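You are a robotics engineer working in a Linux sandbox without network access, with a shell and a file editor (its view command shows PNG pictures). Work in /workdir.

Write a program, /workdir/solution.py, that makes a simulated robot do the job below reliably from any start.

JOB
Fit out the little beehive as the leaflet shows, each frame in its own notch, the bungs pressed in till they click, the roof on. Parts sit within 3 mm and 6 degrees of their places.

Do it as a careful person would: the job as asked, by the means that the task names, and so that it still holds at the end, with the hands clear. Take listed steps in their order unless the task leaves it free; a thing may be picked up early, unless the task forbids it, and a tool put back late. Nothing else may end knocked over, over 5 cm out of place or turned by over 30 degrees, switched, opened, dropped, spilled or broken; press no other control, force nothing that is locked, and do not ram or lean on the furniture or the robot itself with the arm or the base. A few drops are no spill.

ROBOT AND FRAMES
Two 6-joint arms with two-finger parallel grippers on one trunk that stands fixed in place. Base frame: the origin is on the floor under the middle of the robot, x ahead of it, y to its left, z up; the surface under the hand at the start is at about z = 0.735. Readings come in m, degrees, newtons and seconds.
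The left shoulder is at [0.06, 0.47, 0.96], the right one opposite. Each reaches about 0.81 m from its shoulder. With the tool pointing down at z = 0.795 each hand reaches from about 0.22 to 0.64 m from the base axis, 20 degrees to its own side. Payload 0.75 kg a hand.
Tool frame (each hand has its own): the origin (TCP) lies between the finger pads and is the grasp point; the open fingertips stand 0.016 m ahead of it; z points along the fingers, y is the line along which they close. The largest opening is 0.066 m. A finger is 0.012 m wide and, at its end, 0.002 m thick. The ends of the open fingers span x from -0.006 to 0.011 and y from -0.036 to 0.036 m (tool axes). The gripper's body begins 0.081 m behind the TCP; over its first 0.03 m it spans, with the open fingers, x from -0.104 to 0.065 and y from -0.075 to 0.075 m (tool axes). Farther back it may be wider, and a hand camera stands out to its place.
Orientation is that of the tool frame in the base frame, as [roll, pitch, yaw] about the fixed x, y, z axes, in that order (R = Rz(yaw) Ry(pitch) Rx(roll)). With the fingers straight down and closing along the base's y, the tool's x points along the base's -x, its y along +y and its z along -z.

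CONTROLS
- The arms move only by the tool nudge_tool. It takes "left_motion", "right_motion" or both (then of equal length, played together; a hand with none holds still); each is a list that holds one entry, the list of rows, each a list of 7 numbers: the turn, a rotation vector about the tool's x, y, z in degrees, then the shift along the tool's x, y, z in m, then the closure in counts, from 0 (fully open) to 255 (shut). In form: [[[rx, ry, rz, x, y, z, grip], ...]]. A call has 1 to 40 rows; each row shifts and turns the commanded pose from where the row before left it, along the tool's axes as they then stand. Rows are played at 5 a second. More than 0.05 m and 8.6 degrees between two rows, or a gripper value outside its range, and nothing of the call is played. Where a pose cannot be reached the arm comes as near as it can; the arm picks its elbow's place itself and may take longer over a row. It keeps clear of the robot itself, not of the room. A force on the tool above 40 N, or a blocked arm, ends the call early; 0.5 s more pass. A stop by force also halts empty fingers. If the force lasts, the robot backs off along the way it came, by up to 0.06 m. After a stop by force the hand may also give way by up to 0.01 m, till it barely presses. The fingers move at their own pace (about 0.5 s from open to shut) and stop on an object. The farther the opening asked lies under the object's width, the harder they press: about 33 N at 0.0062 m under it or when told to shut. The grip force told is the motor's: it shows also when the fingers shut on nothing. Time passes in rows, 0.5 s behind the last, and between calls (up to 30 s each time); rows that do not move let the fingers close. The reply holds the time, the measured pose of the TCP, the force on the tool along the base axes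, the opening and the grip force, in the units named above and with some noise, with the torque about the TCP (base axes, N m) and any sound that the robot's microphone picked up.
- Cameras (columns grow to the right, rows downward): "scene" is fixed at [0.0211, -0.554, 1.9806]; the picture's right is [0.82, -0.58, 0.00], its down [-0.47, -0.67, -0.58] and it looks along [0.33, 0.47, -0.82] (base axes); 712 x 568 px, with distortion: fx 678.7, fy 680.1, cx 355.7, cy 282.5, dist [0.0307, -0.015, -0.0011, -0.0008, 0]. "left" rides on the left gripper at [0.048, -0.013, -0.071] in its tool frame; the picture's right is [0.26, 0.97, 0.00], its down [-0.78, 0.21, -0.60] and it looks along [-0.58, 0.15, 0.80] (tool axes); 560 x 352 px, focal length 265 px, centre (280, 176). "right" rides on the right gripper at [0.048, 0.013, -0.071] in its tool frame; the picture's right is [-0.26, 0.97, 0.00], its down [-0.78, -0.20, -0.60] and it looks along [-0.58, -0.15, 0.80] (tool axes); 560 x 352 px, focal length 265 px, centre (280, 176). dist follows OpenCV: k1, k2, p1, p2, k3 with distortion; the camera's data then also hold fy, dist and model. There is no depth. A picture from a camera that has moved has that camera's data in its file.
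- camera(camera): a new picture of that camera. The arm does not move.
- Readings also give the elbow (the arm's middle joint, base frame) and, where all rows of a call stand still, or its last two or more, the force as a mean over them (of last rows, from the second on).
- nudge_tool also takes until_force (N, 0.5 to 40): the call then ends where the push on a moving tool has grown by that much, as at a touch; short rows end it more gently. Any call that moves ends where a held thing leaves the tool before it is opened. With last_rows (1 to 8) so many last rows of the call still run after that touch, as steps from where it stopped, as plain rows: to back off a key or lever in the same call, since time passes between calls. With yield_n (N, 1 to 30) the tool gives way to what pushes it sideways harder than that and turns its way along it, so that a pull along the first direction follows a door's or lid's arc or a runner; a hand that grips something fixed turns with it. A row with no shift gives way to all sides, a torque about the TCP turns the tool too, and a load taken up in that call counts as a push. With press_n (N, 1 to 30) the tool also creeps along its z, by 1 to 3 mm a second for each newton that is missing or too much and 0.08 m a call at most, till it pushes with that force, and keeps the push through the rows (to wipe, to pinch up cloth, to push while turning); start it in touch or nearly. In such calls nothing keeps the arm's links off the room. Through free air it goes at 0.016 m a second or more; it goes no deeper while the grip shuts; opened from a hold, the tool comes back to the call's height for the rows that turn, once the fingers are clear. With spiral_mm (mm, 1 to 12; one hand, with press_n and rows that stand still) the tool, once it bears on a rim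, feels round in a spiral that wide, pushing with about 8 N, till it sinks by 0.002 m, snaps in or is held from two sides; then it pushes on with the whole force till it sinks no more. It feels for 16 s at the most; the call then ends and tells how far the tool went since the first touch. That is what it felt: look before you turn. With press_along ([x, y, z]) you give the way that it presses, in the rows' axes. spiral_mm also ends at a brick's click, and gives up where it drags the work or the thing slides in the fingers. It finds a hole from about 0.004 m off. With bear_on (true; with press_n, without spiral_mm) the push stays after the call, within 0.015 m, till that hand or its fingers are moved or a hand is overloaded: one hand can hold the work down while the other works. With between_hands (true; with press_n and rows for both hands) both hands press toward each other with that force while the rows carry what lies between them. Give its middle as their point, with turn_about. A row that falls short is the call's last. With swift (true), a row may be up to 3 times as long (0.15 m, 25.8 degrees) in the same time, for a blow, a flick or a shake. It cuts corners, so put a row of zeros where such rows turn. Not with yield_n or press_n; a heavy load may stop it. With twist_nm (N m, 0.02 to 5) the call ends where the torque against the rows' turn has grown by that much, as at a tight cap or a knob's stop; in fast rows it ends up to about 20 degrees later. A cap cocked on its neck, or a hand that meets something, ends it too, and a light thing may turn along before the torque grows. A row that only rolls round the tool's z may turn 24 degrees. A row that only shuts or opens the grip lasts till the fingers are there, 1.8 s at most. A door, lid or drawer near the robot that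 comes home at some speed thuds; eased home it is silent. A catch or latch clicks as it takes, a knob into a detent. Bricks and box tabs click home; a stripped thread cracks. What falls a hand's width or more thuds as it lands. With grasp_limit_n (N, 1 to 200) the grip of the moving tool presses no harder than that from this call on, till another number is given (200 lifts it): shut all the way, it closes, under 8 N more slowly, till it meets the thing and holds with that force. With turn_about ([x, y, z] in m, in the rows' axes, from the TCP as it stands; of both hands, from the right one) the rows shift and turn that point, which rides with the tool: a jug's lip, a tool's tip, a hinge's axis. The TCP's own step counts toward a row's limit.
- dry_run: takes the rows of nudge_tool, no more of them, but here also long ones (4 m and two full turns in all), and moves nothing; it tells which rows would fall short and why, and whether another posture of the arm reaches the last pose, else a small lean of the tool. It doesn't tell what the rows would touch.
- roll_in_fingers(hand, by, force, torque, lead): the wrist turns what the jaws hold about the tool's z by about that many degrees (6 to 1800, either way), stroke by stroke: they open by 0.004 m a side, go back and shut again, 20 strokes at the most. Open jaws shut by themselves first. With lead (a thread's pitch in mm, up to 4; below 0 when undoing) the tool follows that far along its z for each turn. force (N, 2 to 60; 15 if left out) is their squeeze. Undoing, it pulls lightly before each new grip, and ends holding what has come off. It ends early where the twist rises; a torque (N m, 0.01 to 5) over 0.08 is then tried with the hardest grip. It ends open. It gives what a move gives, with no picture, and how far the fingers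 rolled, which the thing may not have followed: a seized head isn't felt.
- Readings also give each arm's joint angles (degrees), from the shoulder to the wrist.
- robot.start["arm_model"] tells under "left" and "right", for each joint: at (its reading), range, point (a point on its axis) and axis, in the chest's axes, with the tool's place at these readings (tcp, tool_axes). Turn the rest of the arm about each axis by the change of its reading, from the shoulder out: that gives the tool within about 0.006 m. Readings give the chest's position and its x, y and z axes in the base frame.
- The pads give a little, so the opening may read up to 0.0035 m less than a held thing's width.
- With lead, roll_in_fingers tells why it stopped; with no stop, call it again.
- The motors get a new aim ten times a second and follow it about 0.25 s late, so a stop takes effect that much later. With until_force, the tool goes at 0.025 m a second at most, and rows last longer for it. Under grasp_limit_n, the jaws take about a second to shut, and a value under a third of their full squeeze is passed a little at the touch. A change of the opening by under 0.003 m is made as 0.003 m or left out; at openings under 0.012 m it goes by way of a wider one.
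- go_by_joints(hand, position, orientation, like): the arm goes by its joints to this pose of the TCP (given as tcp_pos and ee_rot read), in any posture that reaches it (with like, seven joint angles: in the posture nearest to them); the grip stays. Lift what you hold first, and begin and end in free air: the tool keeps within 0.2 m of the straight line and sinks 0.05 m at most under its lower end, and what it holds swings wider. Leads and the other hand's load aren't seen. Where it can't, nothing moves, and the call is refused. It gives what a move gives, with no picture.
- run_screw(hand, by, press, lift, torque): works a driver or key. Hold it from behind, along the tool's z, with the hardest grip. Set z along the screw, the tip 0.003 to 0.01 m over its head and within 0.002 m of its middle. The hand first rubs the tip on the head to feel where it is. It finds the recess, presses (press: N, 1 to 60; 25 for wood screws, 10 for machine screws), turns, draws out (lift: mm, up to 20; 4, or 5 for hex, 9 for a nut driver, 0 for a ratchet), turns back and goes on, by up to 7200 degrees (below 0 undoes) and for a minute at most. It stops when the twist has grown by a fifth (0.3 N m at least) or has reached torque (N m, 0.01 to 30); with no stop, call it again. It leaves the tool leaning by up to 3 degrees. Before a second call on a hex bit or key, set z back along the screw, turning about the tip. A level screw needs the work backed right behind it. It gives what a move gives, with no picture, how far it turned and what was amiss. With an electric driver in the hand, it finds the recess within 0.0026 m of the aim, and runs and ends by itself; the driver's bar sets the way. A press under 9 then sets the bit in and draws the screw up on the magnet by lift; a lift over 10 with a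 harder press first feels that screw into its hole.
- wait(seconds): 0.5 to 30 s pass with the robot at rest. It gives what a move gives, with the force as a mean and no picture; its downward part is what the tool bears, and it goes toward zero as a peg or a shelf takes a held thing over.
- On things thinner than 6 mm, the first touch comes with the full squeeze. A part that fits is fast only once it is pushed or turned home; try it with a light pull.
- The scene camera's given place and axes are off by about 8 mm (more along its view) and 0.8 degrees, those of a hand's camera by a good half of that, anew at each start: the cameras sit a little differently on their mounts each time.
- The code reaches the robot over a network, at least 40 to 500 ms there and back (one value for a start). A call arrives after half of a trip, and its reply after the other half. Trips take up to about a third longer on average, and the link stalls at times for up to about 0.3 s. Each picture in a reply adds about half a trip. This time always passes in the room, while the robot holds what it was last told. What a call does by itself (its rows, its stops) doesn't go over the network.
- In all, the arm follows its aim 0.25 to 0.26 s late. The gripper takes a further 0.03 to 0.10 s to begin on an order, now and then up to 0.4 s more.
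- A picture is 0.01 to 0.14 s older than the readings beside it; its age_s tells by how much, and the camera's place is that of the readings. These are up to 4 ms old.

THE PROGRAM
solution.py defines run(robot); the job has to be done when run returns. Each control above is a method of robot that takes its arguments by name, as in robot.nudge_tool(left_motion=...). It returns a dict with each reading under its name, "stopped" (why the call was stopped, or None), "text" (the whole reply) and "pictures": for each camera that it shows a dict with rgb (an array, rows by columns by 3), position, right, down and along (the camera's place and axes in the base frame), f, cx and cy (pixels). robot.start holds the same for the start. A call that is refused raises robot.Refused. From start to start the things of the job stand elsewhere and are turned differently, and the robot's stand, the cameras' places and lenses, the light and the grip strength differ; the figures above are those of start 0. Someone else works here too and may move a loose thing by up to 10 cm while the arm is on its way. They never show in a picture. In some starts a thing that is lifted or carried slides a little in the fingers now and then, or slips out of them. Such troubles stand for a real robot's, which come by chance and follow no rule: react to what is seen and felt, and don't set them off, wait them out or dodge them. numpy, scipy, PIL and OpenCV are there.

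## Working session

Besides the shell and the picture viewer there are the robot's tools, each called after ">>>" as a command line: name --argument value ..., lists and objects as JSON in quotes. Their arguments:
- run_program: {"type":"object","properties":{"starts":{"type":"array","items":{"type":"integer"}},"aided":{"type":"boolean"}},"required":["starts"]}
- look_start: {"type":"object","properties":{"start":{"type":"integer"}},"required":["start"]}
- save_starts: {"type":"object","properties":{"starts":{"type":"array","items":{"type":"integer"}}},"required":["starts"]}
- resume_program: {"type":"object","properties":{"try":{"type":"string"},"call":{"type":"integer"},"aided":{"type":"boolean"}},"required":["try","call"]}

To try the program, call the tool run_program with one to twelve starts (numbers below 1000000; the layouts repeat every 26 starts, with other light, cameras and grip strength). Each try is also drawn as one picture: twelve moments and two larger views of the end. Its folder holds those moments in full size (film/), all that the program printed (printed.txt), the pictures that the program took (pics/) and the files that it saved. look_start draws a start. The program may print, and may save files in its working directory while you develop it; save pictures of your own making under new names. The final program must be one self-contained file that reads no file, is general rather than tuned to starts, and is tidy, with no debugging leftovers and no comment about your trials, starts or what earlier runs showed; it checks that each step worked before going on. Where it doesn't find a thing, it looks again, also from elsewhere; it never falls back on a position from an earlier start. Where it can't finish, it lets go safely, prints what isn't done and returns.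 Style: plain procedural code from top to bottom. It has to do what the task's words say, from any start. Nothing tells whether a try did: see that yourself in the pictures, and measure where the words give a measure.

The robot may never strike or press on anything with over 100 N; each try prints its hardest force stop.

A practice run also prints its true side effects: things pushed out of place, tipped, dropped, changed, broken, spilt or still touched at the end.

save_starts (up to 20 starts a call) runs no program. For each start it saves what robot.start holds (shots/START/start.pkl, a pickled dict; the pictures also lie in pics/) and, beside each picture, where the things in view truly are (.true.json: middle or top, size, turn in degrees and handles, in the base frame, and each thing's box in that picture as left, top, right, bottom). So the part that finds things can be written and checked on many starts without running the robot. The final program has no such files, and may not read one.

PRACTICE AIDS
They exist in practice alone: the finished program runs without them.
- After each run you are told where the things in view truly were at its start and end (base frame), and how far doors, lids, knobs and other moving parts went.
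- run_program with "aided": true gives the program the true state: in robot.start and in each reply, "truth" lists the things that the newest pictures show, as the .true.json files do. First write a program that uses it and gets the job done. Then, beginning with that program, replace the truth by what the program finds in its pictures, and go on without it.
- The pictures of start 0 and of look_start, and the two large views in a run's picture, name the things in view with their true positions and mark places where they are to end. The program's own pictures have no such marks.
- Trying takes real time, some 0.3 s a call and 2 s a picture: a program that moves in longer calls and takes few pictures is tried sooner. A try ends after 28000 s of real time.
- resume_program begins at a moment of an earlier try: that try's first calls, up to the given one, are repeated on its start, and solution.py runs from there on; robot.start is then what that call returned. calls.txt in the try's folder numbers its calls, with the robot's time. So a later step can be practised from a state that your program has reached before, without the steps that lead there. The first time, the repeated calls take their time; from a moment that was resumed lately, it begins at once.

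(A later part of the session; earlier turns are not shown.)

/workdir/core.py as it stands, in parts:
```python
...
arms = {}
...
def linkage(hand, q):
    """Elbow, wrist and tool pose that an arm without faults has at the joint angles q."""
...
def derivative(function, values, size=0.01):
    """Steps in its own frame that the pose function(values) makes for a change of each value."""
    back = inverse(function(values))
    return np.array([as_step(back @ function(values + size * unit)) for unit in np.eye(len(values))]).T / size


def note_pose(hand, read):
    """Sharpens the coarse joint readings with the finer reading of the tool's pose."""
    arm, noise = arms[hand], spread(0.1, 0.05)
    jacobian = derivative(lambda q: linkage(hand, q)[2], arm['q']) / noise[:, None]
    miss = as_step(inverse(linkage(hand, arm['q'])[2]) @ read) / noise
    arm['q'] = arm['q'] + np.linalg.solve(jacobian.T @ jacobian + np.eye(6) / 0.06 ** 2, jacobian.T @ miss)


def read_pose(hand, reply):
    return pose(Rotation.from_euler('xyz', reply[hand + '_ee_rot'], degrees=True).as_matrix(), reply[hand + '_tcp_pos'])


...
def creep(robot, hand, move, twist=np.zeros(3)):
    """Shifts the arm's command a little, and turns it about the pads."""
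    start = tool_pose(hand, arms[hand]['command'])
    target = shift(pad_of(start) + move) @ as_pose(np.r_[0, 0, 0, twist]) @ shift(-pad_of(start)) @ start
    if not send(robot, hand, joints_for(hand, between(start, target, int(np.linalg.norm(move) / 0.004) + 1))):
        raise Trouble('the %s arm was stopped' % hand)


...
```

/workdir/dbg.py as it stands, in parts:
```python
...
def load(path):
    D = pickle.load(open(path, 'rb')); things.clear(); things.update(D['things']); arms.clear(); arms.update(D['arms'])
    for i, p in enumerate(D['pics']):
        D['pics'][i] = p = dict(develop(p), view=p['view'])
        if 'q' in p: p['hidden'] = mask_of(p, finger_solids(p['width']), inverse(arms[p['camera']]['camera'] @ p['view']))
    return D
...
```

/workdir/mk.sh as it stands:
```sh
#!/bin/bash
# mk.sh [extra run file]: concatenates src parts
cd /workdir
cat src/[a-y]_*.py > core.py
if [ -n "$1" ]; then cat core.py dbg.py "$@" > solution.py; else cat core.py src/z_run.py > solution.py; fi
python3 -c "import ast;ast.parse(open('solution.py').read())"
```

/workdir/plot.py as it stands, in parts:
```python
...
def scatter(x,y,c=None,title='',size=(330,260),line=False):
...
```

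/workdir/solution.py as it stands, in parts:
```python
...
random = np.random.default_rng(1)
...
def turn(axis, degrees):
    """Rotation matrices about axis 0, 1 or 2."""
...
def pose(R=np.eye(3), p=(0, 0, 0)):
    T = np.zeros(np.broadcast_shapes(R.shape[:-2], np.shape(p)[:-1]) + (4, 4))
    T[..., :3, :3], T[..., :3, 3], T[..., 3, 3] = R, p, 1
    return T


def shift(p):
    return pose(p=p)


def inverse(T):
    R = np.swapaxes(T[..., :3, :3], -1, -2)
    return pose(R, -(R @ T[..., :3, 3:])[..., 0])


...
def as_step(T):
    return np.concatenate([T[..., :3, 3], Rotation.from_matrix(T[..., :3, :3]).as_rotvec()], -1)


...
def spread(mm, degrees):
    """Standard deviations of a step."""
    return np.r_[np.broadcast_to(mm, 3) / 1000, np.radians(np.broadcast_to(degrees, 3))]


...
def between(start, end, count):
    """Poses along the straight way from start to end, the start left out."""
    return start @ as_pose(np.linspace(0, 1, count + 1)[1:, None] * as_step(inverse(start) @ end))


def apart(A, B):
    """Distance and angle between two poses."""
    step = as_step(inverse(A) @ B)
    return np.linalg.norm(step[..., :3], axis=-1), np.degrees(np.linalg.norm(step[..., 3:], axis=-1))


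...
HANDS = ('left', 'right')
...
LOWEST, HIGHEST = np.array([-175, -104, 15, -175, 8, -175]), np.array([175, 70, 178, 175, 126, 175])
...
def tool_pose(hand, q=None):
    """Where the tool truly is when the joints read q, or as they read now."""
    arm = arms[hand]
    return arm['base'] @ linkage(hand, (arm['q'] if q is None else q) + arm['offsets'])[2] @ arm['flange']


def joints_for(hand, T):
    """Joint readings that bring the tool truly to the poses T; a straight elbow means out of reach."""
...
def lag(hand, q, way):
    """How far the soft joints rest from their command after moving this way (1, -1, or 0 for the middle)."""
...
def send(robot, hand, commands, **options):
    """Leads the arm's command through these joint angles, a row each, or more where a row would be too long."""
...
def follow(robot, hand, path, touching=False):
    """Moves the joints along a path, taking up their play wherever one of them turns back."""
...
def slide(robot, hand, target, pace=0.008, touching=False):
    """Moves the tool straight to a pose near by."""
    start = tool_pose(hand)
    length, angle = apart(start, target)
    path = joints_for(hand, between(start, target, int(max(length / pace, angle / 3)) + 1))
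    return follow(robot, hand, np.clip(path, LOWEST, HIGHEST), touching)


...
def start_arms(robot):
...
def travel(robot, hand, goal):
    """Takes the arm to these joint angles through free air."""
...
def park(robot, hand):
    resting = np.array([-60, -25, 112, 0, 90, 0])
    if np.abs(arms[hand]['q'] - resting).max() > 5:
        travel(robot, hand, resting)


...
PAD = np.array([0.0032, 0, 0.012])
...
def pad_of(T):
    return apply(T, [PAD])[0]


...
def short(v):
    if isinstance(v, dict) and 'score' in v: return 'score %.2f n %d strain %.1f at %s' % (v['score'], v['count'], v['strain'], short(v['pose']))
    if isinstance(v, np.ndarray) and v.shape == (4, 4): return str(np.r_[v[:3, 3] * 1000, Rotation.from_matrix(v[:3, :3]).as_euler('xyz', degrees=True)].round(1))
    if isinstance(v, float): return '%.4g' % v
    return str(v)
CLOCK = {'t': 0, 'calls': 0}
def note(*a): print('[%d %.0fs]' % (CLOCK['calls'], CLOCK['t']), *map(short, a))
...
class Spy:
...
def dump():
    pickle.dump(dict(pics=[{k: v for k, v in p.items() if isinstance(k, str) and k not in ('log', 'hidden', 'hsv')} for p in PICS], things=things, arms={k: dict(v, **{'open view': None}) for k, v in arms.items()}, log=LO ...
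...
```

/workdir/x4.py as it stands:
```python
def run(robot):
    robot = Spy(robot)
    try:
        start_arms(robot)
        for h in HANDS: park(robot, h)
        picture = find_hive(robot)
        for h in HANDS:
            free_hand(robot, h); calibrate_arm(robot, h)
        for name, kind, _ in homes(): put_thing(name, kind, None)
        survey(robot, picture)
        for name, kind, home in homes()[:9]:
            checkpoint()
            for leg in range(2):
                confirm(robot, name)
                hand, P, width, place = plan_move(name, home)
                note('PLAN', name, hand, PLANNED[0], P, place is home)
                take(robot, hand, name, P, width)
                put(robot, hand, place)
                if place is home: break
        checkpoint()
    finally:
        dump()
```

```bash
cd /workdir && ./mk.sh x4.py && cat > t33.py <<'E'
exec(open('core.py').read()); exec(open('dbg.py').read())
D=pickle.load(open('runs/021_start16/log.pkl','rb')); L=D['log']
print(L[5]['r']['text']); print(L[5]['r'].keys())
h='right'
arms.update(D['arms'])
rows=[]
for i,l in enumerate(L):
    if h+'_motion' not in l['k']: continue
    r=l['r']; arms[h]['q']=np.delete(r[h+'_joint angles'],2); note_pose(h,read_pose(h,r)); q=arms[h]['q'].copy()
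    cmd=L[i+1]['before'][h][1] if i+1<len(L) else q
    T=linkage(h,q)[2]; J=derivative(lambda v:linkage(h,v)[2],q)*180/np.pi
    W=np.r_[T[:3,:3].T@r[h+'_wrist_force'],T[:3,:3].T@r[h+'_torque']]
    tau=J.T@W
    rows.append((l['call'],len(l['k'][h+'_motion'][0]),q,cmd,tau,np.array(r[h+'_wrist_force']),T[:3,3]))
for c,n,q,cmd,tau,F,p in rows[-72:]:
    print(c,n,'e',(q-cmd).round(2),'tau',tau.round(2),'F',F,(p*1000).round(1))
E
python3 t33.py
```

```text
t: 17.8
left_tcp_pos: [0.1791, 0.6755, 1.0738]
left_ee_rot: [179.8, 3.0, -120.1]
left_wrist_force: [3.7, 5.0, 3.1]
left_torque: [0.2, -0.19, -0.02]
left_grip_width: 0.0659
left_grip_force: 0.1
left_joint angles: [-59.8, -24.9, 0.0, 111.9, -0.2, 90.1, 0.1]
left_elbow: [0.0229, 0.4072, 1.2571]
right_tcp_pos: [0.5444, -0.0002, 0.9298]
right_ee_rot: [179.7, -50.0, 0.2]
right_wrist_force: [-4.4, -6.3, 1.0]
right_torque: [-0.04, 0.13, -0.11]
right_grip_width: 0.0659
right_grip_force: 0.0
right_joint angles: [54.8, 53.7, 0.0, 42.4, -46.7, 59.7, -109.5]
right_elbow: [0.219, -0.244, 1.0898]
right joints allow a turn about the tool's z of: [280.0, -60.0]
chest position: [-0.0, 0.0001, 0.9601]
chest axes: [[1.0, 0.0, 0.0], [0.0, 1.0, 0.0], [0.0, 0.0, 1.0]]
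dict_keys(['stopped', 'text', 't', 'left_tcp_pos', 'left_ee_rot', 'left_wrist_force', 'left_torque', 'left_grip_width', 'left_grip_force', 'left_joint angles', 'left_elbow', 'right_tcp_pos', 'right_ee_rot', 'right_wrist_force', 'right_torque', 'right_grip_width', 'right_grip_force', 'right_joint angles', 'right_elbow', "right joints allow a turn about the tool's z of", 'chest position', 'chest axes'])
141 2 e [-0.11  0.37 -0.14  0.13  0.36 -0.28] tau [ 0.04 -1.71 -1.32 -0.24 -0.22  0.02] F [1.3 1.4 2.8] [545.8 -89.9 850.8]
142 2 e [-0.08  0.35 -0.06  0.06  0.39 -0.23] tau [-0.19 -2.47 -1.88 -0.38 -0.37  0.02] F [2.  1.4 3.9] [546.  -90.  846.6]
143 11 e [ 0.1   2.5  -0.17 -0.19 -0.13  0.15] tau [ 0.82  0.03 -3.28 -0.01 -2.46 -0.04] F [10.9  5.4 -1.2] [ 545.8 -300.4  930.4]
144 5 e [-0.1   0.19  0.68 -0.1   0.05 -0.19] tau [-0.64  1.02  3.14 -0.    1.77  0.01] F [-8.4 -4.3 -1.7] [ 544.8 -299.8  930.5]
145 1 e [-0.12  0.18  0.69 -0.06  0.03 -0.21] tau [0.05 0.08 2.15 0.19 1.4  0.01] F [-7.6 -2.6  0.1] [ 544.8 -299.8  930.5]
146 1 e [-0.08  0.16  0.46 -0.1   0.39 -0.13] tau [-0.62  0.43  1.77 -0.03  1.25  0.03] F [-4.6 -2.8 -0.1] [ 544.8 -299.7  929.8]
147 2 e [-0.09  0.29  0.07 -0.13  0.36 -0.05] tau [-0.3  -1.04 -0.18 -0.05  0.41  0.03] F [-1.4 -1.   2.6] [ 546.6 -299.1  927. ]
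148 1 e [-0.08  0.31  0.07 -0.13  0.34 -0.05] tau [-0.63 -1.08 -0.21 -0.19  0.42  0.01] F [-1.1 -1.6  2.7] [ 546.6 -299.   926.8]
149 1 e [-0.1   0.29 -0.14 -0.08  0.39 -0.12] tau [ 0.09 -1.64 -1.33  0.02 -0.19  0.06] F [1.  0.7 3.6] [ 547.5 -298.7  926.2]
150 2 e [-0.08  0.39 -0.26 -0.1   0.38 -0.17] tau [ 0.31 -1.72 -1.73 -0.02 -0.47 -0.02] F [2.1 1.4 3.6] [ 548.  -298.4  922.1]
151 1 e [-0.09  0.4  -0.28 -0.1   0.37 -0.18] tau [ 0.09 -1.98 -1.85 -0.05 -0.42  0.01] F [2.1 1.  4.2] [ 548.1 -298.4  922.1]
152 1 e [-0.1   0.37 -0.23 -0.11  0.38 -0.07] tau [-0.52 -1.88 -1.63 -0.24 -0.3   0.  ] F [ 2.  -0.3  4. ] [ 547.8 -298.6  920. ]
153 2 e [-0.1   0.34 -0.14 -0.07  0.3  -0.19] tau [-0.33 -1.57 -1.45 -0.16 -0.31  0.02] F [1.9 0.1 3.3] [ 547.6 -298.6  915.8]
154 1 e [-0.1   0.34 -0.05 -0.07  0.25 -0.18] tau [ 0.11 -1.41 -0.84  0.02 -0.02  0.03] F [-0.3  0.2  3. ] [ 547.3 -298.7  915.3]
155 1 e [-0.11  0.29 -0.21 -0.05  0.39 -0.24] tau [ 0.34 -1.57 -1.43  0.08 -0.29  0.03] F [1.4 1.3 3.4] [ 547.8 -298.6  914.6]
156 2 e [-0.12  0.41 -0.45 -0.07  0.52 -0.22] tau [ 0.03 -2.15 -1.81 -0.05 -0.39  0.03] F [1.6 0.7 4.4] [ 548.5 -298.5  910.8]
157 1 e [-0.12  0.41 -0.45 -0.07  0.52 -0.22] tau [ 0.17 -1.89 -1.54 -0.05 -0.27 -0.02] F [1.2 0.8 4. ] [ 548.5 -298.5  910.8]
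158 1 e [-0.09  0.37 -0.36 -0.1   0.44 -0.18] tau [-0.11 -2.01 -1.68 -0.1  -0.32  0.01] F [1.6 0.4 4.2] [ 548.2 -298.4  908.7]
159 2 e [-0.1   0.4  -0.2  -0.12  0.26 -0.14] tau [-0.28 -1.71 -1.73 -0.17 -0.44  0.  ] F [2.6 0.4 3.5] [ 548.  -298.6  903.7]
160 1 e [-0.1   0.41 -0.2  -0.12  0.25 -0.14] tau [ 0.27 -1.76 -1.68 -0.02 -0.42  0.01] F [1.9 1.3 3.6] [ 548.  -298.6  903.6]
161 1 e [-0.11  0.42 -0.25 -0.13  0.3  -0.17] tau [-0.06 -1.47 -1.39 -0.08 -0.3   0.01] F [1.8 0.6 3.1] [ 548.2 -298.6  901.8]
162 2 e [-0.09  0.32 -0.16 -0.14  0.32 -0.14] tau [-0.22 -1.88 -1.68 -0.1  -0.35  0.05] F [2.  0.4 3.9] [ 547.7 -298.7  898.1]
163 1 e [-0.1   0.3   0.03 -0.14  0.19 -0.13] tau [-0.17 -2.38 -1.85 -0.15 -0.32  0.  ] F [1.4 0.2 4.9] [ 547.2 -298.9  897.4]
164 1 e [-0.12  0.35 -0.09 -0.1   0.24 -0.19] tau [ 0.02 -1.62 -1.37 -0.03 -0.25  0.03] F [1.3 0.6 3.4] [ 547.6 -298.9  895.5]
165 2 e [-0.11  0.28 -0.12 -0.11  0.29 -0.17] tau [ 0.01 -2.   -1.86 -0.09 -0.47 -0.01] F [2.2 0.8 4. ] [ 547.6 -298.8  892.3]
166 1 e [-0.1   0.34 -0.03 -0.14  0.17 -0.1 ] tau [ 0.02 -1.78 -1.64 -0.05 -0.35  0.01] F [2.  0.8 3.7] [ 547.5 -298.8  891.4]
167 9 e [-0.08  0.19  0.74 -0.19 -0.05  0.16] tau [-0.38  1.15  3.37  0.06  1.79 -0.02] F [-9.2 -4.1 -2.1] [ 545.3 -300.3  929.2]
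168 1 e [-0.17  0.38  0.53 -0.11  0.01  0.01] tau [-0.37  1.29  3.56  0.11  1.89 -0.01] F [-9.5 -4.2 -2.3] [ 545.8 -299.4  928.7]
169 1 e [-0.05  0.16  0.55 -0.12  0.27  0.09] tau [ 0.14  0.4   2.    0.13  1.27 -0.01] F [-6.2 -1.9 -0.3] [ 545.9 -299.3  928.3]
170 2 e [-0.09  0.27  0.39 -0.04  0.42 -0.07] tau [-0.15 -0.1   1.45  0.06  1.22  0.  ] F [-5.  -2.   1.1] [ 546.8 -299.   924.1]
171 1 e [-0.08  0.32  0.45 -0.05  0.39  0.07] tau [-0.26  0.14  2.29  0.06  1.68 -0.01] F [-7.4 -3.1  0.7] [ 546.8 -298.8  923.3]
172 1 e [-0.15  0.37  0.16  0.02  0.36  0.02] tau [-0.09 -0.72  0.48  0.05  0.74  0.02] F [-3.1 -1.2  2.1] [ 547.7 -298.   922.6]
173 2 e [-0.01  0.32  0.17 -0.04  0.53  0.08] tau [ 0.23 -0.21  1.21  0.18  1.08  0.02] F [-4.7 -1.1  1.3] [ 547.6 -295.4  918.9]
174 1 e [ 0.22  0.34  0.13 -0.13  0.57  0.35] tau [-0.62 -0.34  1.01 -0.11  0.97  0.02] F [-3.7 -2.5  1.4] [ 547.7 -295.4  918.9]
175 1 e [ 0.11  0.36 -0.24 -0.06  0.51  0.17] tau [-0.27 -1.91 -1.52 -0.1  -0.24  0.07] F [1.3 0.1 4. ] [ 549.  -295.1  919. ]
176 2 e [ 0.27  0.32 -0.23 -0.03  0.22  0.2 ] tau [ 0.   -1.51 -1.53 -0.04 -0.38  0.04] F [2.1 0.9 3.2] [ 549.4 -294.5  915.6]
177 1 e [ 0.14  0.36 -0.2  -0.05  0.14  0.21] tau [ 0.25 -2.07 -2.03 -0.01 -0.55  0.04] F [2.4 1.5 4.2] [ 549.8 -295.9  915.1]
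178 1 e [ 0.06  0.33 -0.21 -0.01  0.18  0.18] tau [-0.05 -1.87 -1.54 -0.14 -0.25 -0.  ] F [1.4 0.5 4. ] [ 549.9 -296.6  913.4]
179 2 e [-0.03  0.27 -0.1  -0.06  0.2   0.04] tau [ 0.14 -1.84 -1.79  0.02 -0.45  0.06] F [2.2 1.2 3.8] [ 550.2 -296.7  909.3]
180 1 e [ 0.11  0.32 -0.04 -0.1   0.16  0.21] tau [-0.06 -1.45 -1.11  0.01 -0.14  0.06] F [0.8 0.3 3.1] [ 550.1 -296.4  908.5]
181 1 e [ 0.12  0.35 -0.15 -0.07  0.22  0.11] tau [ 0.45 -1.7  -1.59  0.01 -0.39 -0.02] F [1.6 1.5 3.5] [ 549.8 -296.6  906.8]
182 2 e [ 0.16  0.37 -0.31  0.01  0.3   0.05] tau [ 0.4  -2.11 -1.34  0.08 -0.08  0.05] F [-0.2  0.9  4.5] [ 550.1 -296.2  903.5]
183 1 e [ 0.13  0.47 -0.4  -0.02  0.3   0.07] tau [ 0.15 -1.34 -1.35 -0.04 -0.33 -0.  ] F [1.8 1.  2.8] [ 550.3 -297.1  903.1]
184 1 e [ 0.11  0.25 -0.18  0.03  0.27 -0.  ] tau [ 0.28 -1.55 -1.63  0.01 -0.43  0.03] F [2.2 1.5 3.2] [ 550.1 -296.8  901.8]
185 2 e [ 0.14  0.24 -0.21  0.01  0.33 -0.03] tau [ 0.5  -1.93 -1.4   0.07 -0.19 -0.  ] F [0.4 1.2 4.1] [ 550.8 -296.8  898. ]
186 1 e [ 0.22  0.27 -0.2  -0.04  0.31  0.08] tau [ 0.46 -1.68 -1.35  0.07 -0.25  0.02] F [0.8 1.3 3.5] [ 550.8 -296.8  897.7]
187 1 e [ 0.06  0.34 -0.28  0.03  0.2  -0.02] tau [-0.07 -1.09 -1.24 -0.04 -0.32  0.02] F [2.2 0.7 2.3] [ 551.2 -298.1  895.6]
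188 2 e [ 0.1   0.17  0.12 -0.01  0.02 -0.02] tau [-0.12 -1.79 -1.62 -0.07 -0.34  0.04] F [2.  0.6 3.7] [ 550.2 -298.4  891.1]
189 1 e [ 0.06  0.29 -0.07  0.03  0.09 -0.09] tau [-0.01 -2.08 -1.71 -0.07 -0.32  0.01] F [1.6 0.6 4.3] [ 550.1 -298.4  891. ]
190 9 e [-0.08  0.18  0.72 -0.1  -0.08  0.15] tau [ 0.16  0.17  1.98  0.12  1.46 -0.02] F [-6.5 -1.9  0.5] [ 546.3 -299.9  930.5]
191 2 e [-0.07  0.27  0.34 -0.33  0.03  0.15] tau [ 0.03 -0.49  0.73  0.06  0.67 -0.01] F [-3.8 -1.3  1.2] [ 548.1 -299.8  928. ]
192 2 e [-0.1   0.38 -0.14 -0.44  0.42  0.26] tau [-0.51 -1.5  -1.65 -0.19 -0.44  0.05] F [2.9 0.1 3.2] [ 548.9 -300.   925.5]
193 2 e [-0.05  0.37 -0.22 -0.46  0.47  0.22] tau [ 0.07 -1.61 -1.63 -0.08 -0.43 -0.02] F [2.2 0.9 3.4] [ 548.7 -299.8  922. ]
194 2 e [-0.11  0.3  -0.06 -0.39  0.3   0.12] tau [-0.42 -1.53 -1.62 -0.18 -0.39  0.03] F [2.7 0.2 3.3] [ 548.5 -299.6  917.9]
195 2 e [-0.15  0.37  0.03 -0.43  0.45  0.14] tau [-0.25 -1.2  -0.28 -0.06  0.37  0.03] F [-1.4 -0.9  2.9] [ 549.1 -299.4  912.6]
196 2 e [-0.1   0.25 -0.13 -0.43  0.48  0.11] tau [-0.36 -1.75 -1.46 -0.15 -0.25  0.02] F [ 1.6 -0.1  3.7] [ 550.1 -299.   910.5]
197 2 e [-0.12  0.22 -0.14 -0.36  0.47  0.11] tau [-0.16 -2.01 -1.82 -0.1  -0.42  0.03] F [2.1 0.5 4.1] [ 550.  -299.1  906.9]
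198 2 e [ 0.15  0.31 -0.13 -0.46  0.39  0.32] tau [ 0.48 -2.42 -2.02  0.05 -0.45  0.04] F [1.4 1.6 4.9] [ 550.1 -298.9  902.1]
199 2 e [ 0.2   0.28 -0.14 -0.44  0.48  0.42] tau [ 0.22 -1.95 -1.93 -0.03 -0.52  0.03] F [2.4 1.4 3.9] [ 550.  -299.9  898.3]
200 2 e [ 0.06  0.2  -0.04 -0.41  0.39  0.2 ] tau [ 0.36 -1.92 -1.66 -0.   -0.37  0.01] F [1.4 1.3 3.9] [ 550.1 -300.2  894.5]
201 2 e [ 0.13  0.28 -0.17 -0.42  0.47  0.25] tau [ 0.19 -1.99 -1.71 -0.   -0.35  0.05] F [1.6 1.1 4.1] [ 549.7 -301.1  890.5]
202 2 e [ 0.01  0.34 -0.03 -0.39  0.38  0.19] tau [ 0.33 -1.52 -0.86  0.07  0.03  0.01] F [-0.4  0.6  3.4] [ 550.4 -301.1  885.2]
203 2 e [-0.06  0.18  0.01 -0.37  0.38  0.17] tau [-0.12 -2.   -1.64 -0.1  -0.3   0.02] F [1.6 0.4 4.1] [ 550.9 -300.8  882.5]
204 2 e [-0.09  0.31 -0.18 -0.4   0.55  0.34] tau [ 0.13 -1.92 -1.86 -0.05 -0.47  0.02] F [2.4 1.2 3.8] [ 550.7 -300.2  878.2]
205 2 e [-0.06  0.23  0.15 -0.46  0.33  0.35] tau [-0.63 -1.53 -0.78 -0.2   0.14 -0.01] F [ 0.1 -1.2  3.5] [ 550.9 -300.   873.2]
206 2 e [-0.13  0.39 -0.01 -0.45  0.36  0.28] tau [-0.78 -1.5  -0.58 -0.14  0.25  0.07] F [-0.5 -1.6  3.5] [ 551.8 -299.5  868.7]
207 2 e [-0.05  0.45 -0.1  -0.4   0.5   0.23] tau [ 0.59 -0.93 -0.11  0.18  0.32  0.03] F [-1.8  0.7  2.5] [ 552.3 -299.3  864.5]
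208 2 e [-0.06  0.29  0.   -0.4   0.52  0.21] tau [-0.23 -1.69 -0.86 -0.07  0.11  0.04] F [-0.2 -0.4  3.8] [ 552.9 -299.   861.3]
209 2 e [-0.18  0.26 -0.14 -0.43  0.44  0.21] tau [-0.27 -1.78 -1.81 -0.11 -0.49  0.05] F [2.9 0.6 3.3] [ 554.4 -298.7  858.5]
210 2 e [-0.12  0.25  0.03 -0.53  0.35  0.34] tau [ 0.15 -1.44 -1.19  0.02 -0.23  0.02] F [1.2 0.8 2.9] [ 554.4 -298.1  853.8]
211 2 e [-0.23  0.36 -0.17 -0.47  0.44  0.22] tau [-0.46 -1.92 -1.79 -0.22 -0.42  0.01] F [2.7 0.1 3.6] [ 554.9 -298.1  849.8]
212 2 e [0. 0. 0. 0. 0. 0.] tau [-0.11 -1.41 -1.35 -0.07 -0.31  0.03] F [2.  0.6 2.7] [ 553.1 -297.7  846.1]
```

```bash
cd /workdir && cat >> t33.py <<'E'
print('-----')
import matplotlib; matplotlib.use('Agg')
import matplotlib.pyplot as plt
c=np.array([r[0] for r in rows]); F=np.array([r[5] for r in rows]); P=np.array([r[6] for r in rows]); 
Pc=np.array([linkage(h,r[3])[2][:3,3] for r in rows]); E=np.array([r[2]-r[3] for r in rows])
fig,ax=plt.subplots(4,1,figsize=(16,12),sharex=True)
ax[0].plot(c,F,'.-'); ax[0].legend('xyz'); ax[0].grid()
ax[1].plot(c,(P-Pc)*1000,'.-'); ax[1].set_ylim(-12,12); ax[1].grid()
ax[2].plot(c,E[:,:3],'.-'); ax[2].grid(); ax[2].set_ylim(-1.5,3)
ax[3].plot(c,P[:,2],'.-'); ax[3].grid()
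plt.tight_layout(); plt.savefig('v/creep.png',dpi=70)
E
python3 t33.py | tail -1
```

```text
-----Traceback (most recent call last):
  File "/workdir/t33.py", line 18, in <module>
    import matplotlib; matplotlib.use('Agg')
    ^^^^^^^^^^^^^^^^^
ModuleNotFoundError: No module named 'matplotlib'
```

View /workdir/v/creep.png

```text
The path /workdir/v/creep.png does not exist. Please provide a valid path.
```

```bash
cd /workdir && cat plot.py; cat mont.py
```

```text
import cv2,numpy as np
def scatter(x,y,c=None,title='',size=(330,260),line=False):
    W,H=size; im=np.full((H,W,3),255,np.uint8); x=np.asarray(x,float); y=np.asarray(y,float)
    x0,x1,y0,y1=x.min(),x.max()+1e-9,y.min(),y.max()+1e-9
    X=lambda v:int(35+(v-x0)/(x1-x0)*(W-45)); Y=lambda v:int(H-20-(v-y0)/(y1-y0)*(H-40))
    if x0<0<x1: cv2.line(im,(X(0),0),(X(0),H),(200,200,200))
    if y0<0<y1: cv2.line(im,(0,Y(0)),(W,Y(0)),(200,200,200))
    cols=[(255,0,0),(0,0,255),(0,160,0),(0,160,255),(160,0,160),(100,100,100)]
    for i in range(len(x)):
        cv2.circle(im,(X(x[i]),Y(y[i])),2,cols[int(c[i])%6] if c is not None else cols[0],-1)
        if line and i: cv2.line(im,(X(x[i-1]),Y(y[i-1])),(X(x[i]),Y(y[i])),(150,150,150))
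    for t,p in ((title,(60,12)),(f'{y1:.2f}',(0,24)),(f'{y0:.2f}',(0,H-22)),(f'{x0:.2f}',(30,H-4)),(f'{x1:.2f}',(W-45,H-4))): cv2.putText(im,t,p,0,0.4,(0,0,0))
    return im
import sys,cv2,numpy as np
def mont(files,out,cols=2,scale=1.0):
    ims=[cv2.imread(f) if isinstance(f,str) else f for f in files]
    ims=[cv2.resize(i,None,fx=scale,fy=scale,interpolation=cv2.INTER_CUBIC if scale>1 else cv2.INTER_AREA) for i in ims]
    h=max(i.shape[0] for i in ims); w=max(i.shape[1] for i in ims)
    rows=(len(ims)+cols-1)//cols
    M=np.zeros((rows*h,cols*w,3),np.uint8)
    for k,i in enumerate(ims):
        M[k//cols*h:k//cols*h+i.shape[0],k%cols*w:k%cols*w+i.shape[1]]=i
        if isinstance(files[k],str): cv2.putText(M,files[k][-34:],(k%cols*w+4,k//cols*h+14),0,0.45,(0,255,255),1)
    cv2.imwrite(out,M)
if __name__=='__main__':
    mont(sys.argv[4:],sys.argv[1],int(sys.argv[2]),float(sys.argv[3]))
```

```bash
cd /workdir && sed -i '/^import matplotlib/,$d' t33.py && cat >> t33.py <<'E'
from plot import scatter
c=np.array([r[0] for r in rows]); F=np.array([r[5] for r in rows]); P=np.array([r[6] for r in rows]); 
Pc=np.array([linkage(h,r[3])[2][:3,3] for r in rows]); E=np.array([r[2]-r[3] for r in rows])
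S=(1400,230); n=len(c)
ims=[scatter(np.tile(c,3),F.T.ravel().clip(-12,14),np.repeat([0,1,2],n),'F xyz (b r g)',S),
scatter(np.tile(c,3),((P-Pc)*1000).T.ravel().clip(-8,12),np.repeat([0,1,2],n),'act-cmd',S),
scatter(np.tile(c,3),E[:,:3].T.ravel().clip(-1.2,1.2),np.repeat([0,1,2],n),'joint e',S),
scatter(c,P[:,2],None,'z',S)]
cv2.imwrite('v/creep.png',np.vstack(ims))
E
python3 t33.py | tail -1
```

```text
-----
```

View /workdir/v/creep.png

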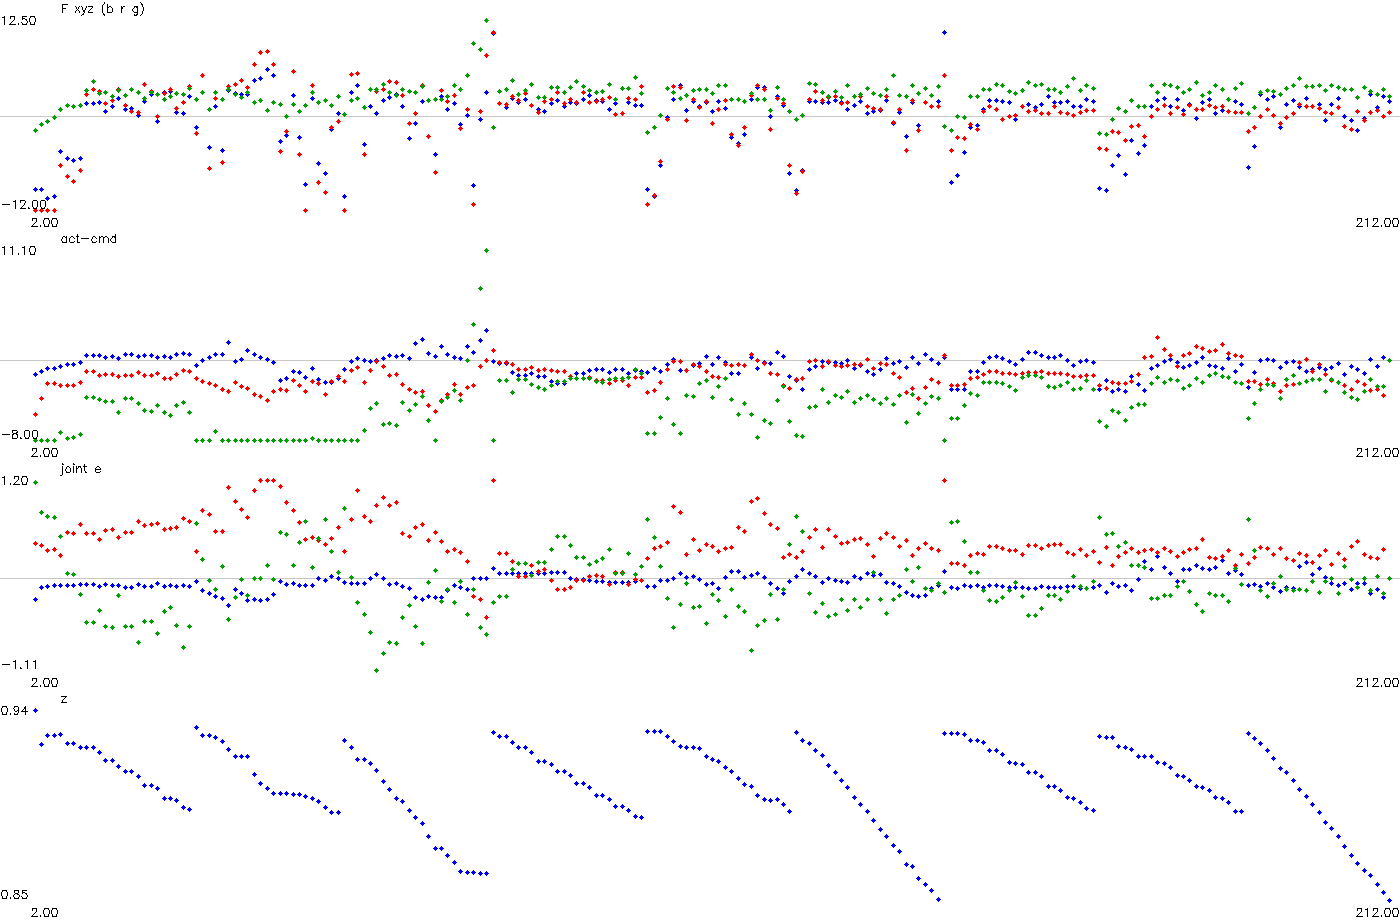

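```bash
cd /workdir
cat > x6.py <<'E'
from scipy.optimize import lsq_linear
DOWN = np.diag([-1., 1, -1])
def hover2(robot, hand, P, off):
    start = tool_pose(hand)
    length, angle = apart(start, P)
    path = joints_for(hand, between(start, P, int(max(length / 0.008, angle / 3)) + 1))
    higher = path - np.outer(np.linspace(0, 1, len(path) + 1)[1:], off)
    follow(robot, hand, np.clip(np.vstack([higher, (higher[-1] + path[-1]) / 2, path[-1]]), LOWEST, HIGHEST))
def joint_step(hand, move, twist, wrot):
    now = tool_pose(hand)
    J = np.kron(np.eye(2), now[:3, :3]) @ derivative(lambda q: tool_pose(hand, q) @ shift(PAD), arms[hand]['q'])
    noise = spread([0.15, 0.15, 0.4], wrot)
    least = np.array([-np.inf, -12 * move[2], -12 * move[2], -np.inf, -np.inf, -np.inf])
    return lsq_linear(np.vstack([J / noise[:, None], np.eye(6) / 1.0]), np.r_[np.r_[move, twist] / noise, np.zeros(6)], (least, np.inf)).x
PLAY = np.array([0.2, 0, 0, 0.3, 0.4, 0.3])
def funnel(robot, hand, goal, variant):
    arm = arms[hand]; out = []
    way = -np.sign(arm['q'] - arm['command'] - lag(hand, arm['q'], 0))
    for k in range(25):
        now = tool_pose(hand)
        error, twist = pad_of(goal) - pad_of(now), as_step(goal @ inverse(now))[3:]
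        out.append(np.r_[error * 1000, np.degrees(twist), CLOCK['last'][hand + '_wrist_force'][2]])
        if error[2] > -0.0007: break
        down = np.clip(-0.3 * error[2], 0.0015, 0.004)
        if variant[0] == 'A':
            creep(robot, hand, np.r_[variant[1] * error[:2], -down])
        elif variant[0] == 'B':
            dq = joint_step(hand, np.r_[variant[1] * error[:2], -down], 0.3 * twist, 0.4)
            turned_ = (np.abs(dq) > 0.03) & (np.sign(dq) != way)
            way = np.where(turned_, -way, way)
            send(robot, hand, [arm['command'] + dq + variant[2] * PLAY * way * turned_])
        else:
            dq = joint_step(hand, np.r_[variant[1] * error[:2], -down], 0.3 * twist, 0.4)
            follow(robot, hand, [arm['q'] + dq])
    return np.array(out)
def run(robot):
    robot = Spy(robot); R = []
    try:
        start_arms(robot); h = 'right'; a = arms[h]
        park(robot, 'left')
        a['q0'] = a['q']
        poses = [pose(turn(1, -45) @ DOWN @ turn(2, 180), [0.545, 0.0, 0.865]), pose(turn(1, -31) @ DOWN @ turn(2, 180), [0.49, 0.015, 0.81]),
                 pose(turn(1, -30) @ DOWN @ turn(2, 180), [0.545, -0.08, 0.89]), pose(turn(1, -20) @ DOWN @ turn(2, 180), [0.45, -0.3, 0.81])]
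        for n, T in enumerate(poses):
            q0 = joints_for(h, T); q0[0] = -5; T = tool_pose(h, q0); note('pose', q0, T)
            travel(robot, h, joints_for(h, shift(0.05 * Z) @ T))
            for rep in range(3):
                for variant in (('A', 0.9), ('A', 0.5), ('B', 0.7, 0), ('B', 0.7, 0.7), ('C', 0.7)):
                    slide(robot, h, shift(np.r_[random.normal(size=2) * 0.006, 0.025]) @ T)
                    hover2(robot, h, shift(0.016 * Z) @ T, np.array([0, 0.7, 0.7, 0, -1.4, 0]))
                    R.append((n, variant, funnel(robot, h, T, variant)))
    finally:
        dump(); pickle.dump(R, open('R.pkl', 'wb'))
E
./mk.sh x6.py && python3 - <<'E'
exec(open('/workdir/solution.py').read())
for h in HANDS: arms[h]=dict(base=np.eye(4), offsets=np.zeros(6), flange=np.eye(4))
h='right'
for T in [pose(turn(1, -45) @ DOWN @ turn(2, 180), [0.545, 0.0, 0.865]), pose(turn(1, -31) @ DOWN @ turn(2, 180), [0.49, 0.015, 0.81]), pose(turn(1, -30) @ DOWN @ turn(2, 180), [0.545, -0.08, 0.89]), pose(turn(1, -20) @ DOWN @ turn(2, 180), [0.45, -0.3, 0.81])]:
    q0=joints_for(h,T); print(q0); q0[0]=-5; print(short(tool_pose(h,q0)), joints_for(h, shift(0.05*Z)@tool_pose(h,q0)))
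    arms[h]['q']=q0
    print(joint_step(h,np.array([0.0005,0,-0.002]),np.zeros(3),0.4),joint_step(h,np.array([-0.0005,0,-0.002]),np.zeros(3),0.4))
E
```

```text
[  53.82   58.91   42.08  -42.89   57.   -109.13]
[ 713.2 -641.6  865.   180.   -45.   -58.8] [  -5.     56.38   37.41  -40.09   62.4  -114.66]
[-0.01  0.19  0.02 -0.07 -0.28  0.13] [-0.    0.08  0.18 -0.05 -0.09  0.15]
[  56.     61.83   41.17  -29.     61.74 -113.5 ]
[ 692.7 -611.   810.  -180.   -31.   -61. ] [  -5.     58.47   38.13  -27.55   67.38 -116.85]
[-0.01  0.19  0.02 -0.05 -0.32  0.09] [-0.01  0.11  0.15 -0.03 -0.13  0.1 ]
[  45.36   45.29   57.31  -24.84   57.88 -124.93]
[ 669.7 -594.7  890.   180.   -30.   -50.4] [  -5.     43.23   51.45  -23.09   65.12 -128.58]
[-0.    0.2   0.02 -0.04 -0.25  0.08] [-0.01  0.07  0.22 -0.03 -0.16  0.1 ]
[  27.85   20.64  117.04  -21.34   26.05 -134.25]
[ 479.8 -538.8  810.   180.   -20.   -32.9] [  -5.     13.99  115.02  -16.49   34.27 -139.85]
[-0.04  0.31  0.02 -0.13 -0.45  0.11] [-0.03  0.24  0.09 -0.07 -0.25  0.07]
```

>>> run_program --starts '[16,4]'

```text
start 16: the program crashed; ended at 46 s after 34 calls; force stops 0; side effects: none; picture: runs/022_start16/film.png
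truly, at the start (base frame, m): mating hive box middle [0.526, 0.015, 0.802], turned -90.0 degrees; honey frame middle [0.633, 0.358, 0.785], turned -90.0 degrees; foundation frame middle [0.633, 0.202, 0.785], turned -90.0 degrees; brood frame middle [0.633, 0.41, 0.785], turned -90.0 degrees; foundation frame middle [0.633, 0.254, 0.785], turned -90.0 degrees; honey frame middle [0.633, 0.306, 0.785], turned -90.0 degrees; queen excluder middle [0.455, -0.17, 0.787], turned -90.0 degrees; frame feeder middle [0.455, -0.235, 0.786], turned -90.0 degrees; landing board middle [0.42, -0.36, 0.754], turned -90.0 degrees; entrance block middle [0.49, -0.37, 0.766], turned -90.0 degrees; crown board middle [0.419, 0.294, 0.757], turned -38.0 degrees; hive roof middle [0.623, -0.282, 0.773], turned -90.0 degrees; feed hole bung middle [0.485, -0.3, 0.755], turned -90.0 degrees; feed hole bung middle [0.36, -0.407, 0.746], turned 166.0 degrees; hive parts board middle [0.545, 0.015, 0.745], turned -90.0 degrees
truly, at the end (base frame, m): mating hive box middle [0.526, 0.015, 0.802], turned -90.0 degrees; honey frame middle [0.633, 0.358, 0.785], turned -90.0 degrees; foundation frame middle [0.633, 0.202, 0.785], turned -90.0 degrees; brood frame middle [0.633, 0.41, 0.785], turned -90.0 degrees; foundation frame middle [0.633, 0.254, 0.785], turned -90.0 degrees; honey frame middle [0.633, 0.306, 0.785], turned -90.0 degrees; queen excluder middle [0.455, -0.17, 0.787], turned -90.0 degrees; frame feeder middle [0.455, -0.235, 0.786], turned -90.0 degrees; landing board middle [0.42, -0.36, 0.754], turned -90.0 degrees; entrance block middle [0.49, -0.37, 0.766], turned -90.0 degrees; crown board middle [0.419, 0.294, 0.757], turned -38.0 degrees; hive roof middle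 [0.623, -0.282, 0.773], turned -90.0 degrees; feed hole bung middle [0.485, -0.3, 0.755], turned -90.0 degrees
[1 4s] pose [  -5.     58.91   42.08  -42.89   57.   -109.13] [ 713.2 -641.6  865.   180.   -45.   -58.8]
Traceback (most recent call last):
  File "solution.py", line 1497, in run
    R.append((n, variant, funnel(robot, h, T, variant)))
                          ~~~~~~^^^^^^^^^^^^^^^^^^^^^^
  File "solution.py", line 1480, in funnel
    follow(robot, hand, [arm['q'] + dq])
    ~~~~~~^^^^^^^^^^^^^^^^^^^^^^^^^^^^^^
  File "solution.py", line 525, in follow
    moved = (way != 0) & (np.ptp(np.vstack([before, path[:-1], arm['q']]), axis=0) > 0.1)
                                 ~~~~~~~~~^^^^^^^^^^^^^^^^^^^^^^^^^^^^^^^
ValueError: all the input array dimensions except for the concatenation axis must match exactly, but along dimension 1, the array at index 0 has size 6 and the array at index 1 has size 0

start 4: the program crashed; ended at 54 s after 34 calls; force stops 0; side effects: none; picture: runs/022_start4/film.png
truly, at the start (base frame, m): mating hive box middle [0.526, 0.015, 0.802], turned -90.0 degrees; honey frame middle [0.633, 0.358, 0.785], turned -90.0 degrees; foundation frame middle [0.633, 0.202, 0.785], turned -90.0 degrees; brood frame middle [0.633, 0.41, 0.785], turned -90.0 degrees; foundation frame middle [0.633, 0.254, 0.785], turned -90.0 degrees; honey frame middle [0.633, 0.306, 0.785], turned -90.0 degrees; queen excluder middle [0.455, -0.17, 0.787], turned -90.0 degrees; frame feeder middle [0.455, -0.235, 0.786], turned -90.0 degrees; landing board middle [0.254, -0.394, 0.745], turned 72.0 degrees; entrance block middle [0.493, -0.389, 0.766], turned 33.0 degrees; crown board middle [0.459, 0.414, 0.756], turned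 -101.0 degrees; hive roof middle [0.623, -0.282, 0.773], turned -90.0 degrees; feed hole bung middle [0.483, -0.335, 0.755], turned -135.0 degrees; feed hole bung middle [0.425, -0.3, 0.755], turned -90.0 degrees; hive parts board middle [0.545, 0.015, 0.745], turned -90.0 degrees
truly, at the end (base frame, m): mating hive box middle [0.526, 0.015, 0.802], turned -90.0 degrees; honey frame middle [0.633, 0.358, 0.785], turned -90.0 degrees; foundation frame middle [0.633, 0.202, 0.785], turned -90.0 degrees; brood frame middle [0.633, 0.41, 0.785], turned -90.0 degrees; foundation frame middle [0.633, 0.254, 0.785], turned -90.0 degrees; honey frame middle [0.633, 0.306, 0.785], turned -90.0 degrees; queen excluder middle [0.455, -0.17, 0.787], turned -90.0 degrees; frame feeder middle [0.455, -0.235, 0.786], turned -90.0 degrees; landing board middle [0.254, -0.394, 0.745], turned 72.0 degrees; entrance block middle [0.493, -0.389, 0.766], turned 33.0 degrees; crown board middle [0.459, 0.414, 0.756], turned -101.0 degrees; hive roof middle [0.623, -0.282, 0.773], turned -90.0 degrees; feed hole bung middle [0.483, -0.335, 0.755], turned -135.0 degrees
[1 4s] pose [  -5.     58.91   42.08  -42.89   57.   -109.13] [ 713.2 -641.6  865.   180.   -45.   -58.8]
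Traceback (most recent call last):
  File "solution.py", line 1497, in run
    R.append((n, variant, funnel(robot, h, T, variant)))
                          ~~~~~~^^^^^^^^^^^^^^^^^^^^^^
  File "solution.py", line 1480, in funnel
    follow(robot, hand, [arm['q'] + dq])
    ~~~~~~^^^^^^^^^^^^^^^^^^^^^^^^^^^^^^
  File "solution.py", line 525, in follow
    moved = (way != 0) & (np.ptp(np.vstack([before, path[:-1], arm['q']]), axis=0) > 0.1)
                                 ~~~~~~~~~^^^^^^^^^^^^^^^^^^^^^^^^^^^^^^^
ValueError: all the input array dimensions except for the concatenation axis must match exactly, but along dimension 1, the array at index 0 has size 6 and the array at index 1 has size 0
```

```bash
cd /workdir && sed -i 's/np.vstack(\[before, path\[:-1\], arm\[.q.\]\])/np.vstack([before, *path[:-1], arm['"'q'"']])/' src/d_arm.py && grep -n "moved = " src/d_arm.py && ./mk.sh x6.py
```

```text
131:        moved = (way != 0) & (np.ptp(np.vstack([before, *path[:-1], arm['q']]), axis=0) > 0.1)
```

>>> run_program --starts '[16,4]'

```text
start 16: the program ran to its end; ended at 512 s after 476 calls; force stops 0; side effects: none; picture: runs/023_start16/film.png
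truly, at the start (base frame, m): mating hive box middle [0.526, 0.015, 0.802], turned -90.0 degrees; honey frame middle [0.633, 0.358, 0.785], turned -90.0 degrees; foundation frame middle [0.633, 0.202, 0.785], turned -90.0 degrees; brood frame middle [0.633, 0.41, 0.785], turned -90.0 degrees; foundation frame middle [0.633, 0.254, 0.785], turned -90.0 degrees; honey frame middle [0.633, 0.306, 0.785], turned -90.0 degrees; queen excluder middle [0.455, -0.17, 0.787], turned -90.0 degrees; frame feeder middle [0.455, -0.235, 0.786], turned -90.0 degrees; landing board middle [0.42, -0.36, 0.754], turned -90.0 degrees; entrance block middle [0.49, -0.37, 0.766], turned -90.0 degrees; crown board middle [0.419, 0.294, 0.757], turned -38.0 degrees; hive roof middle [0.623, -0.282, 0.773], turned -90.0 degrees; feed hole bung middle [0.485, -0.3, 0.755], turned -90.0 degrees; feed hole bung middle [0.36, -0.407, 0.746], turned 166.0 degrees; hive parts board middle [0.545, 0.015, 0.745], turned -90.0 degrees
truly, at the end (base frame, m): mating hive box middle [0.526, 0.015, 0.802], turned -90.0 degrees; honey frame middle [0.633, 0.358, 0.785], turned -90.0 degrees; foundation frame middle [0.633, 0.202, 0.785], turned -90.0 degrees; brood frame middle [0.633, 0.41, 0.785], turned -90.0 degrees; foundation frame middle [0.633, 0.254, 0.785], turned -90.0 degrees; honey frame middle [0.633, 0.306, 0.785], turned -90.0 degrees; queen excluder middle [0.455, -0.17, 0.787], turned -90.0 degrees; frame feeder middle [0.455, -0.235, 0.786], turned -90.0 degrees; landing board middle [0.42, -0.36, 0.754], turned -90.0 degrees; entrance block middle [0.49, -0.37, 0.766], turned -90.0 degrees; crown board middle [0.419, 0.294, 0.757], turned -38.0 degrees; hive roof middle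 [0.623, -0.282, 0.773], turned -90.0 degrees; feed hole bung middle [0.485, -0.3, 0.755], turned -90.0 degrees; feed hole bung middle [0.36, -0.407, 0.746], turned 166.0 degrees
[1 4s] pose [  -5.     58.91   42.08  -42.89   57.   -109.13] [ 713.2 -641.6  865.   180.   -45.   -58.8]
[107 126s] pose [  -5.     61.83   41.17  -29.     61.74 -113.5 ] [ 692.7 -611.   810.  -180.   -31.   -61. ]
[225 250s] pose [  -5.     45.29   57.31  -24.84   57.88 -124.93] [ 669.7 -594.7  890.   180.   -30.   -50.4]
[343 375s] pose [  -5.     20.64  117.04  -21.34   26.05 -134.25] [ 479.8 -538.8  810.   180.   -20.   -32.9]

start 4: the program ran to its end; ended at 590 s after 451 calls; force stops 0; side effects: none; picture: runs/023_start4/film.png
truly, at the start (base frame, m): mating hive box middle [0.526, 0.015, 0.802], turned -90.0 degrees; honey frame middle [0.633, 0.358, 0.785], turned -90.0 degrees; foundation frame middle [0.633, 0.202, 0.785], turned -90.0 degrees; brood frame middle [0.633, 0.41, 0.785], turned -90.0 degrees; foundation frame middle [0.633, 0.254, 0.785], turned -90.0 degrees; honey frame middle [0.633, 0.306, 0.785], turned -90.0 degrees; queen excluder middle [0.455, -0.17, 0.787], turned -90.0 degrees; frame feeder middle [0.455, -0.235, 0.786], turned -90.0 degrees; landing board middle [0.254, -0.394, 0.745], turned 72.0 degrees; entrance block middle [0.493, -0.389, 0.766], turned 33.0 degrees; crown board middle [0.459, 0.414, 0.756], turned -101.0 degrees; hive roof middle [0.623, -0.282, 0.773], turned -90.0 degrees; feed hole bung middle [0.483, -0.335, 0.755], turned -135.0 degrees; feed hole bung middle [0.425, -0.3, 0.755], turned -90.0 degrees; hive parts board middle [0.545, 0.015, 0.745], turned -90.0 degrees
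truly, at the end (base frame, m): mating hive box middle [0.526, 0.015, 0.802], turned -90.0 degrees; honey frame middle [0.633, 0.358, 0.785], turned -90.0 degrees; foundation frame middle [0.633, 0.202, 0.785], turned -90.0 degrees; brood frame middle [0.633, 0.41, 0.785], turned -90.0 degrees; foundation frame middle [0.633, 0.254, 0.785], turned -90.0 degrees; honey frame middle [0.633, 0.306, 0.785], turned -90.0 degrees; frame feeder middle [0.455, -0.235, 0.786], turned -90.0 degrees; landing board middle [0.254, -0.394, 0.745], turned 72.0 degrees; entrance block middle [0.493, -0.389, 0.766], turned 33.0 degrees; crown board middle [0.459, 0.414, 0.756], turned -101.0 degrees; hive roof middle [0.623, -0.282, 0.773], turned -90.0 degrees; feed hole bung middle [0.483, -0.335, 0.755], turned -135.0 degrees; feed hole bung middle [0.425, -0.3, 0.755], turned -90.0 degrees; berry press leaflet middle [0.374, -0.33, 0.543], turned -90.0 degrees
[1 4s] pose [  -5.     58.91   42.08  -42.89   57.   -109.13] [ 713.2 -641.6  865.   180.   -45.   -58.8]
[110 150s] pose [  -5.     61.83   41.17  -29.     61.74 -113.5 ] [ 692.7 -611.   810.  -180.   -31.   -61. ]
[220 292s] pose [  -5.     45.29   57.31  -24.84   57.88 -124.93] [ 669.7 -594.7  890.   180.   -30.   -50.4]
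[330 435s] pose [  -5.     20.64  117.04  -21.34   26.05 -134.25] [ 479.8 -538.8  810.   180.   -20.   -32.9]
```

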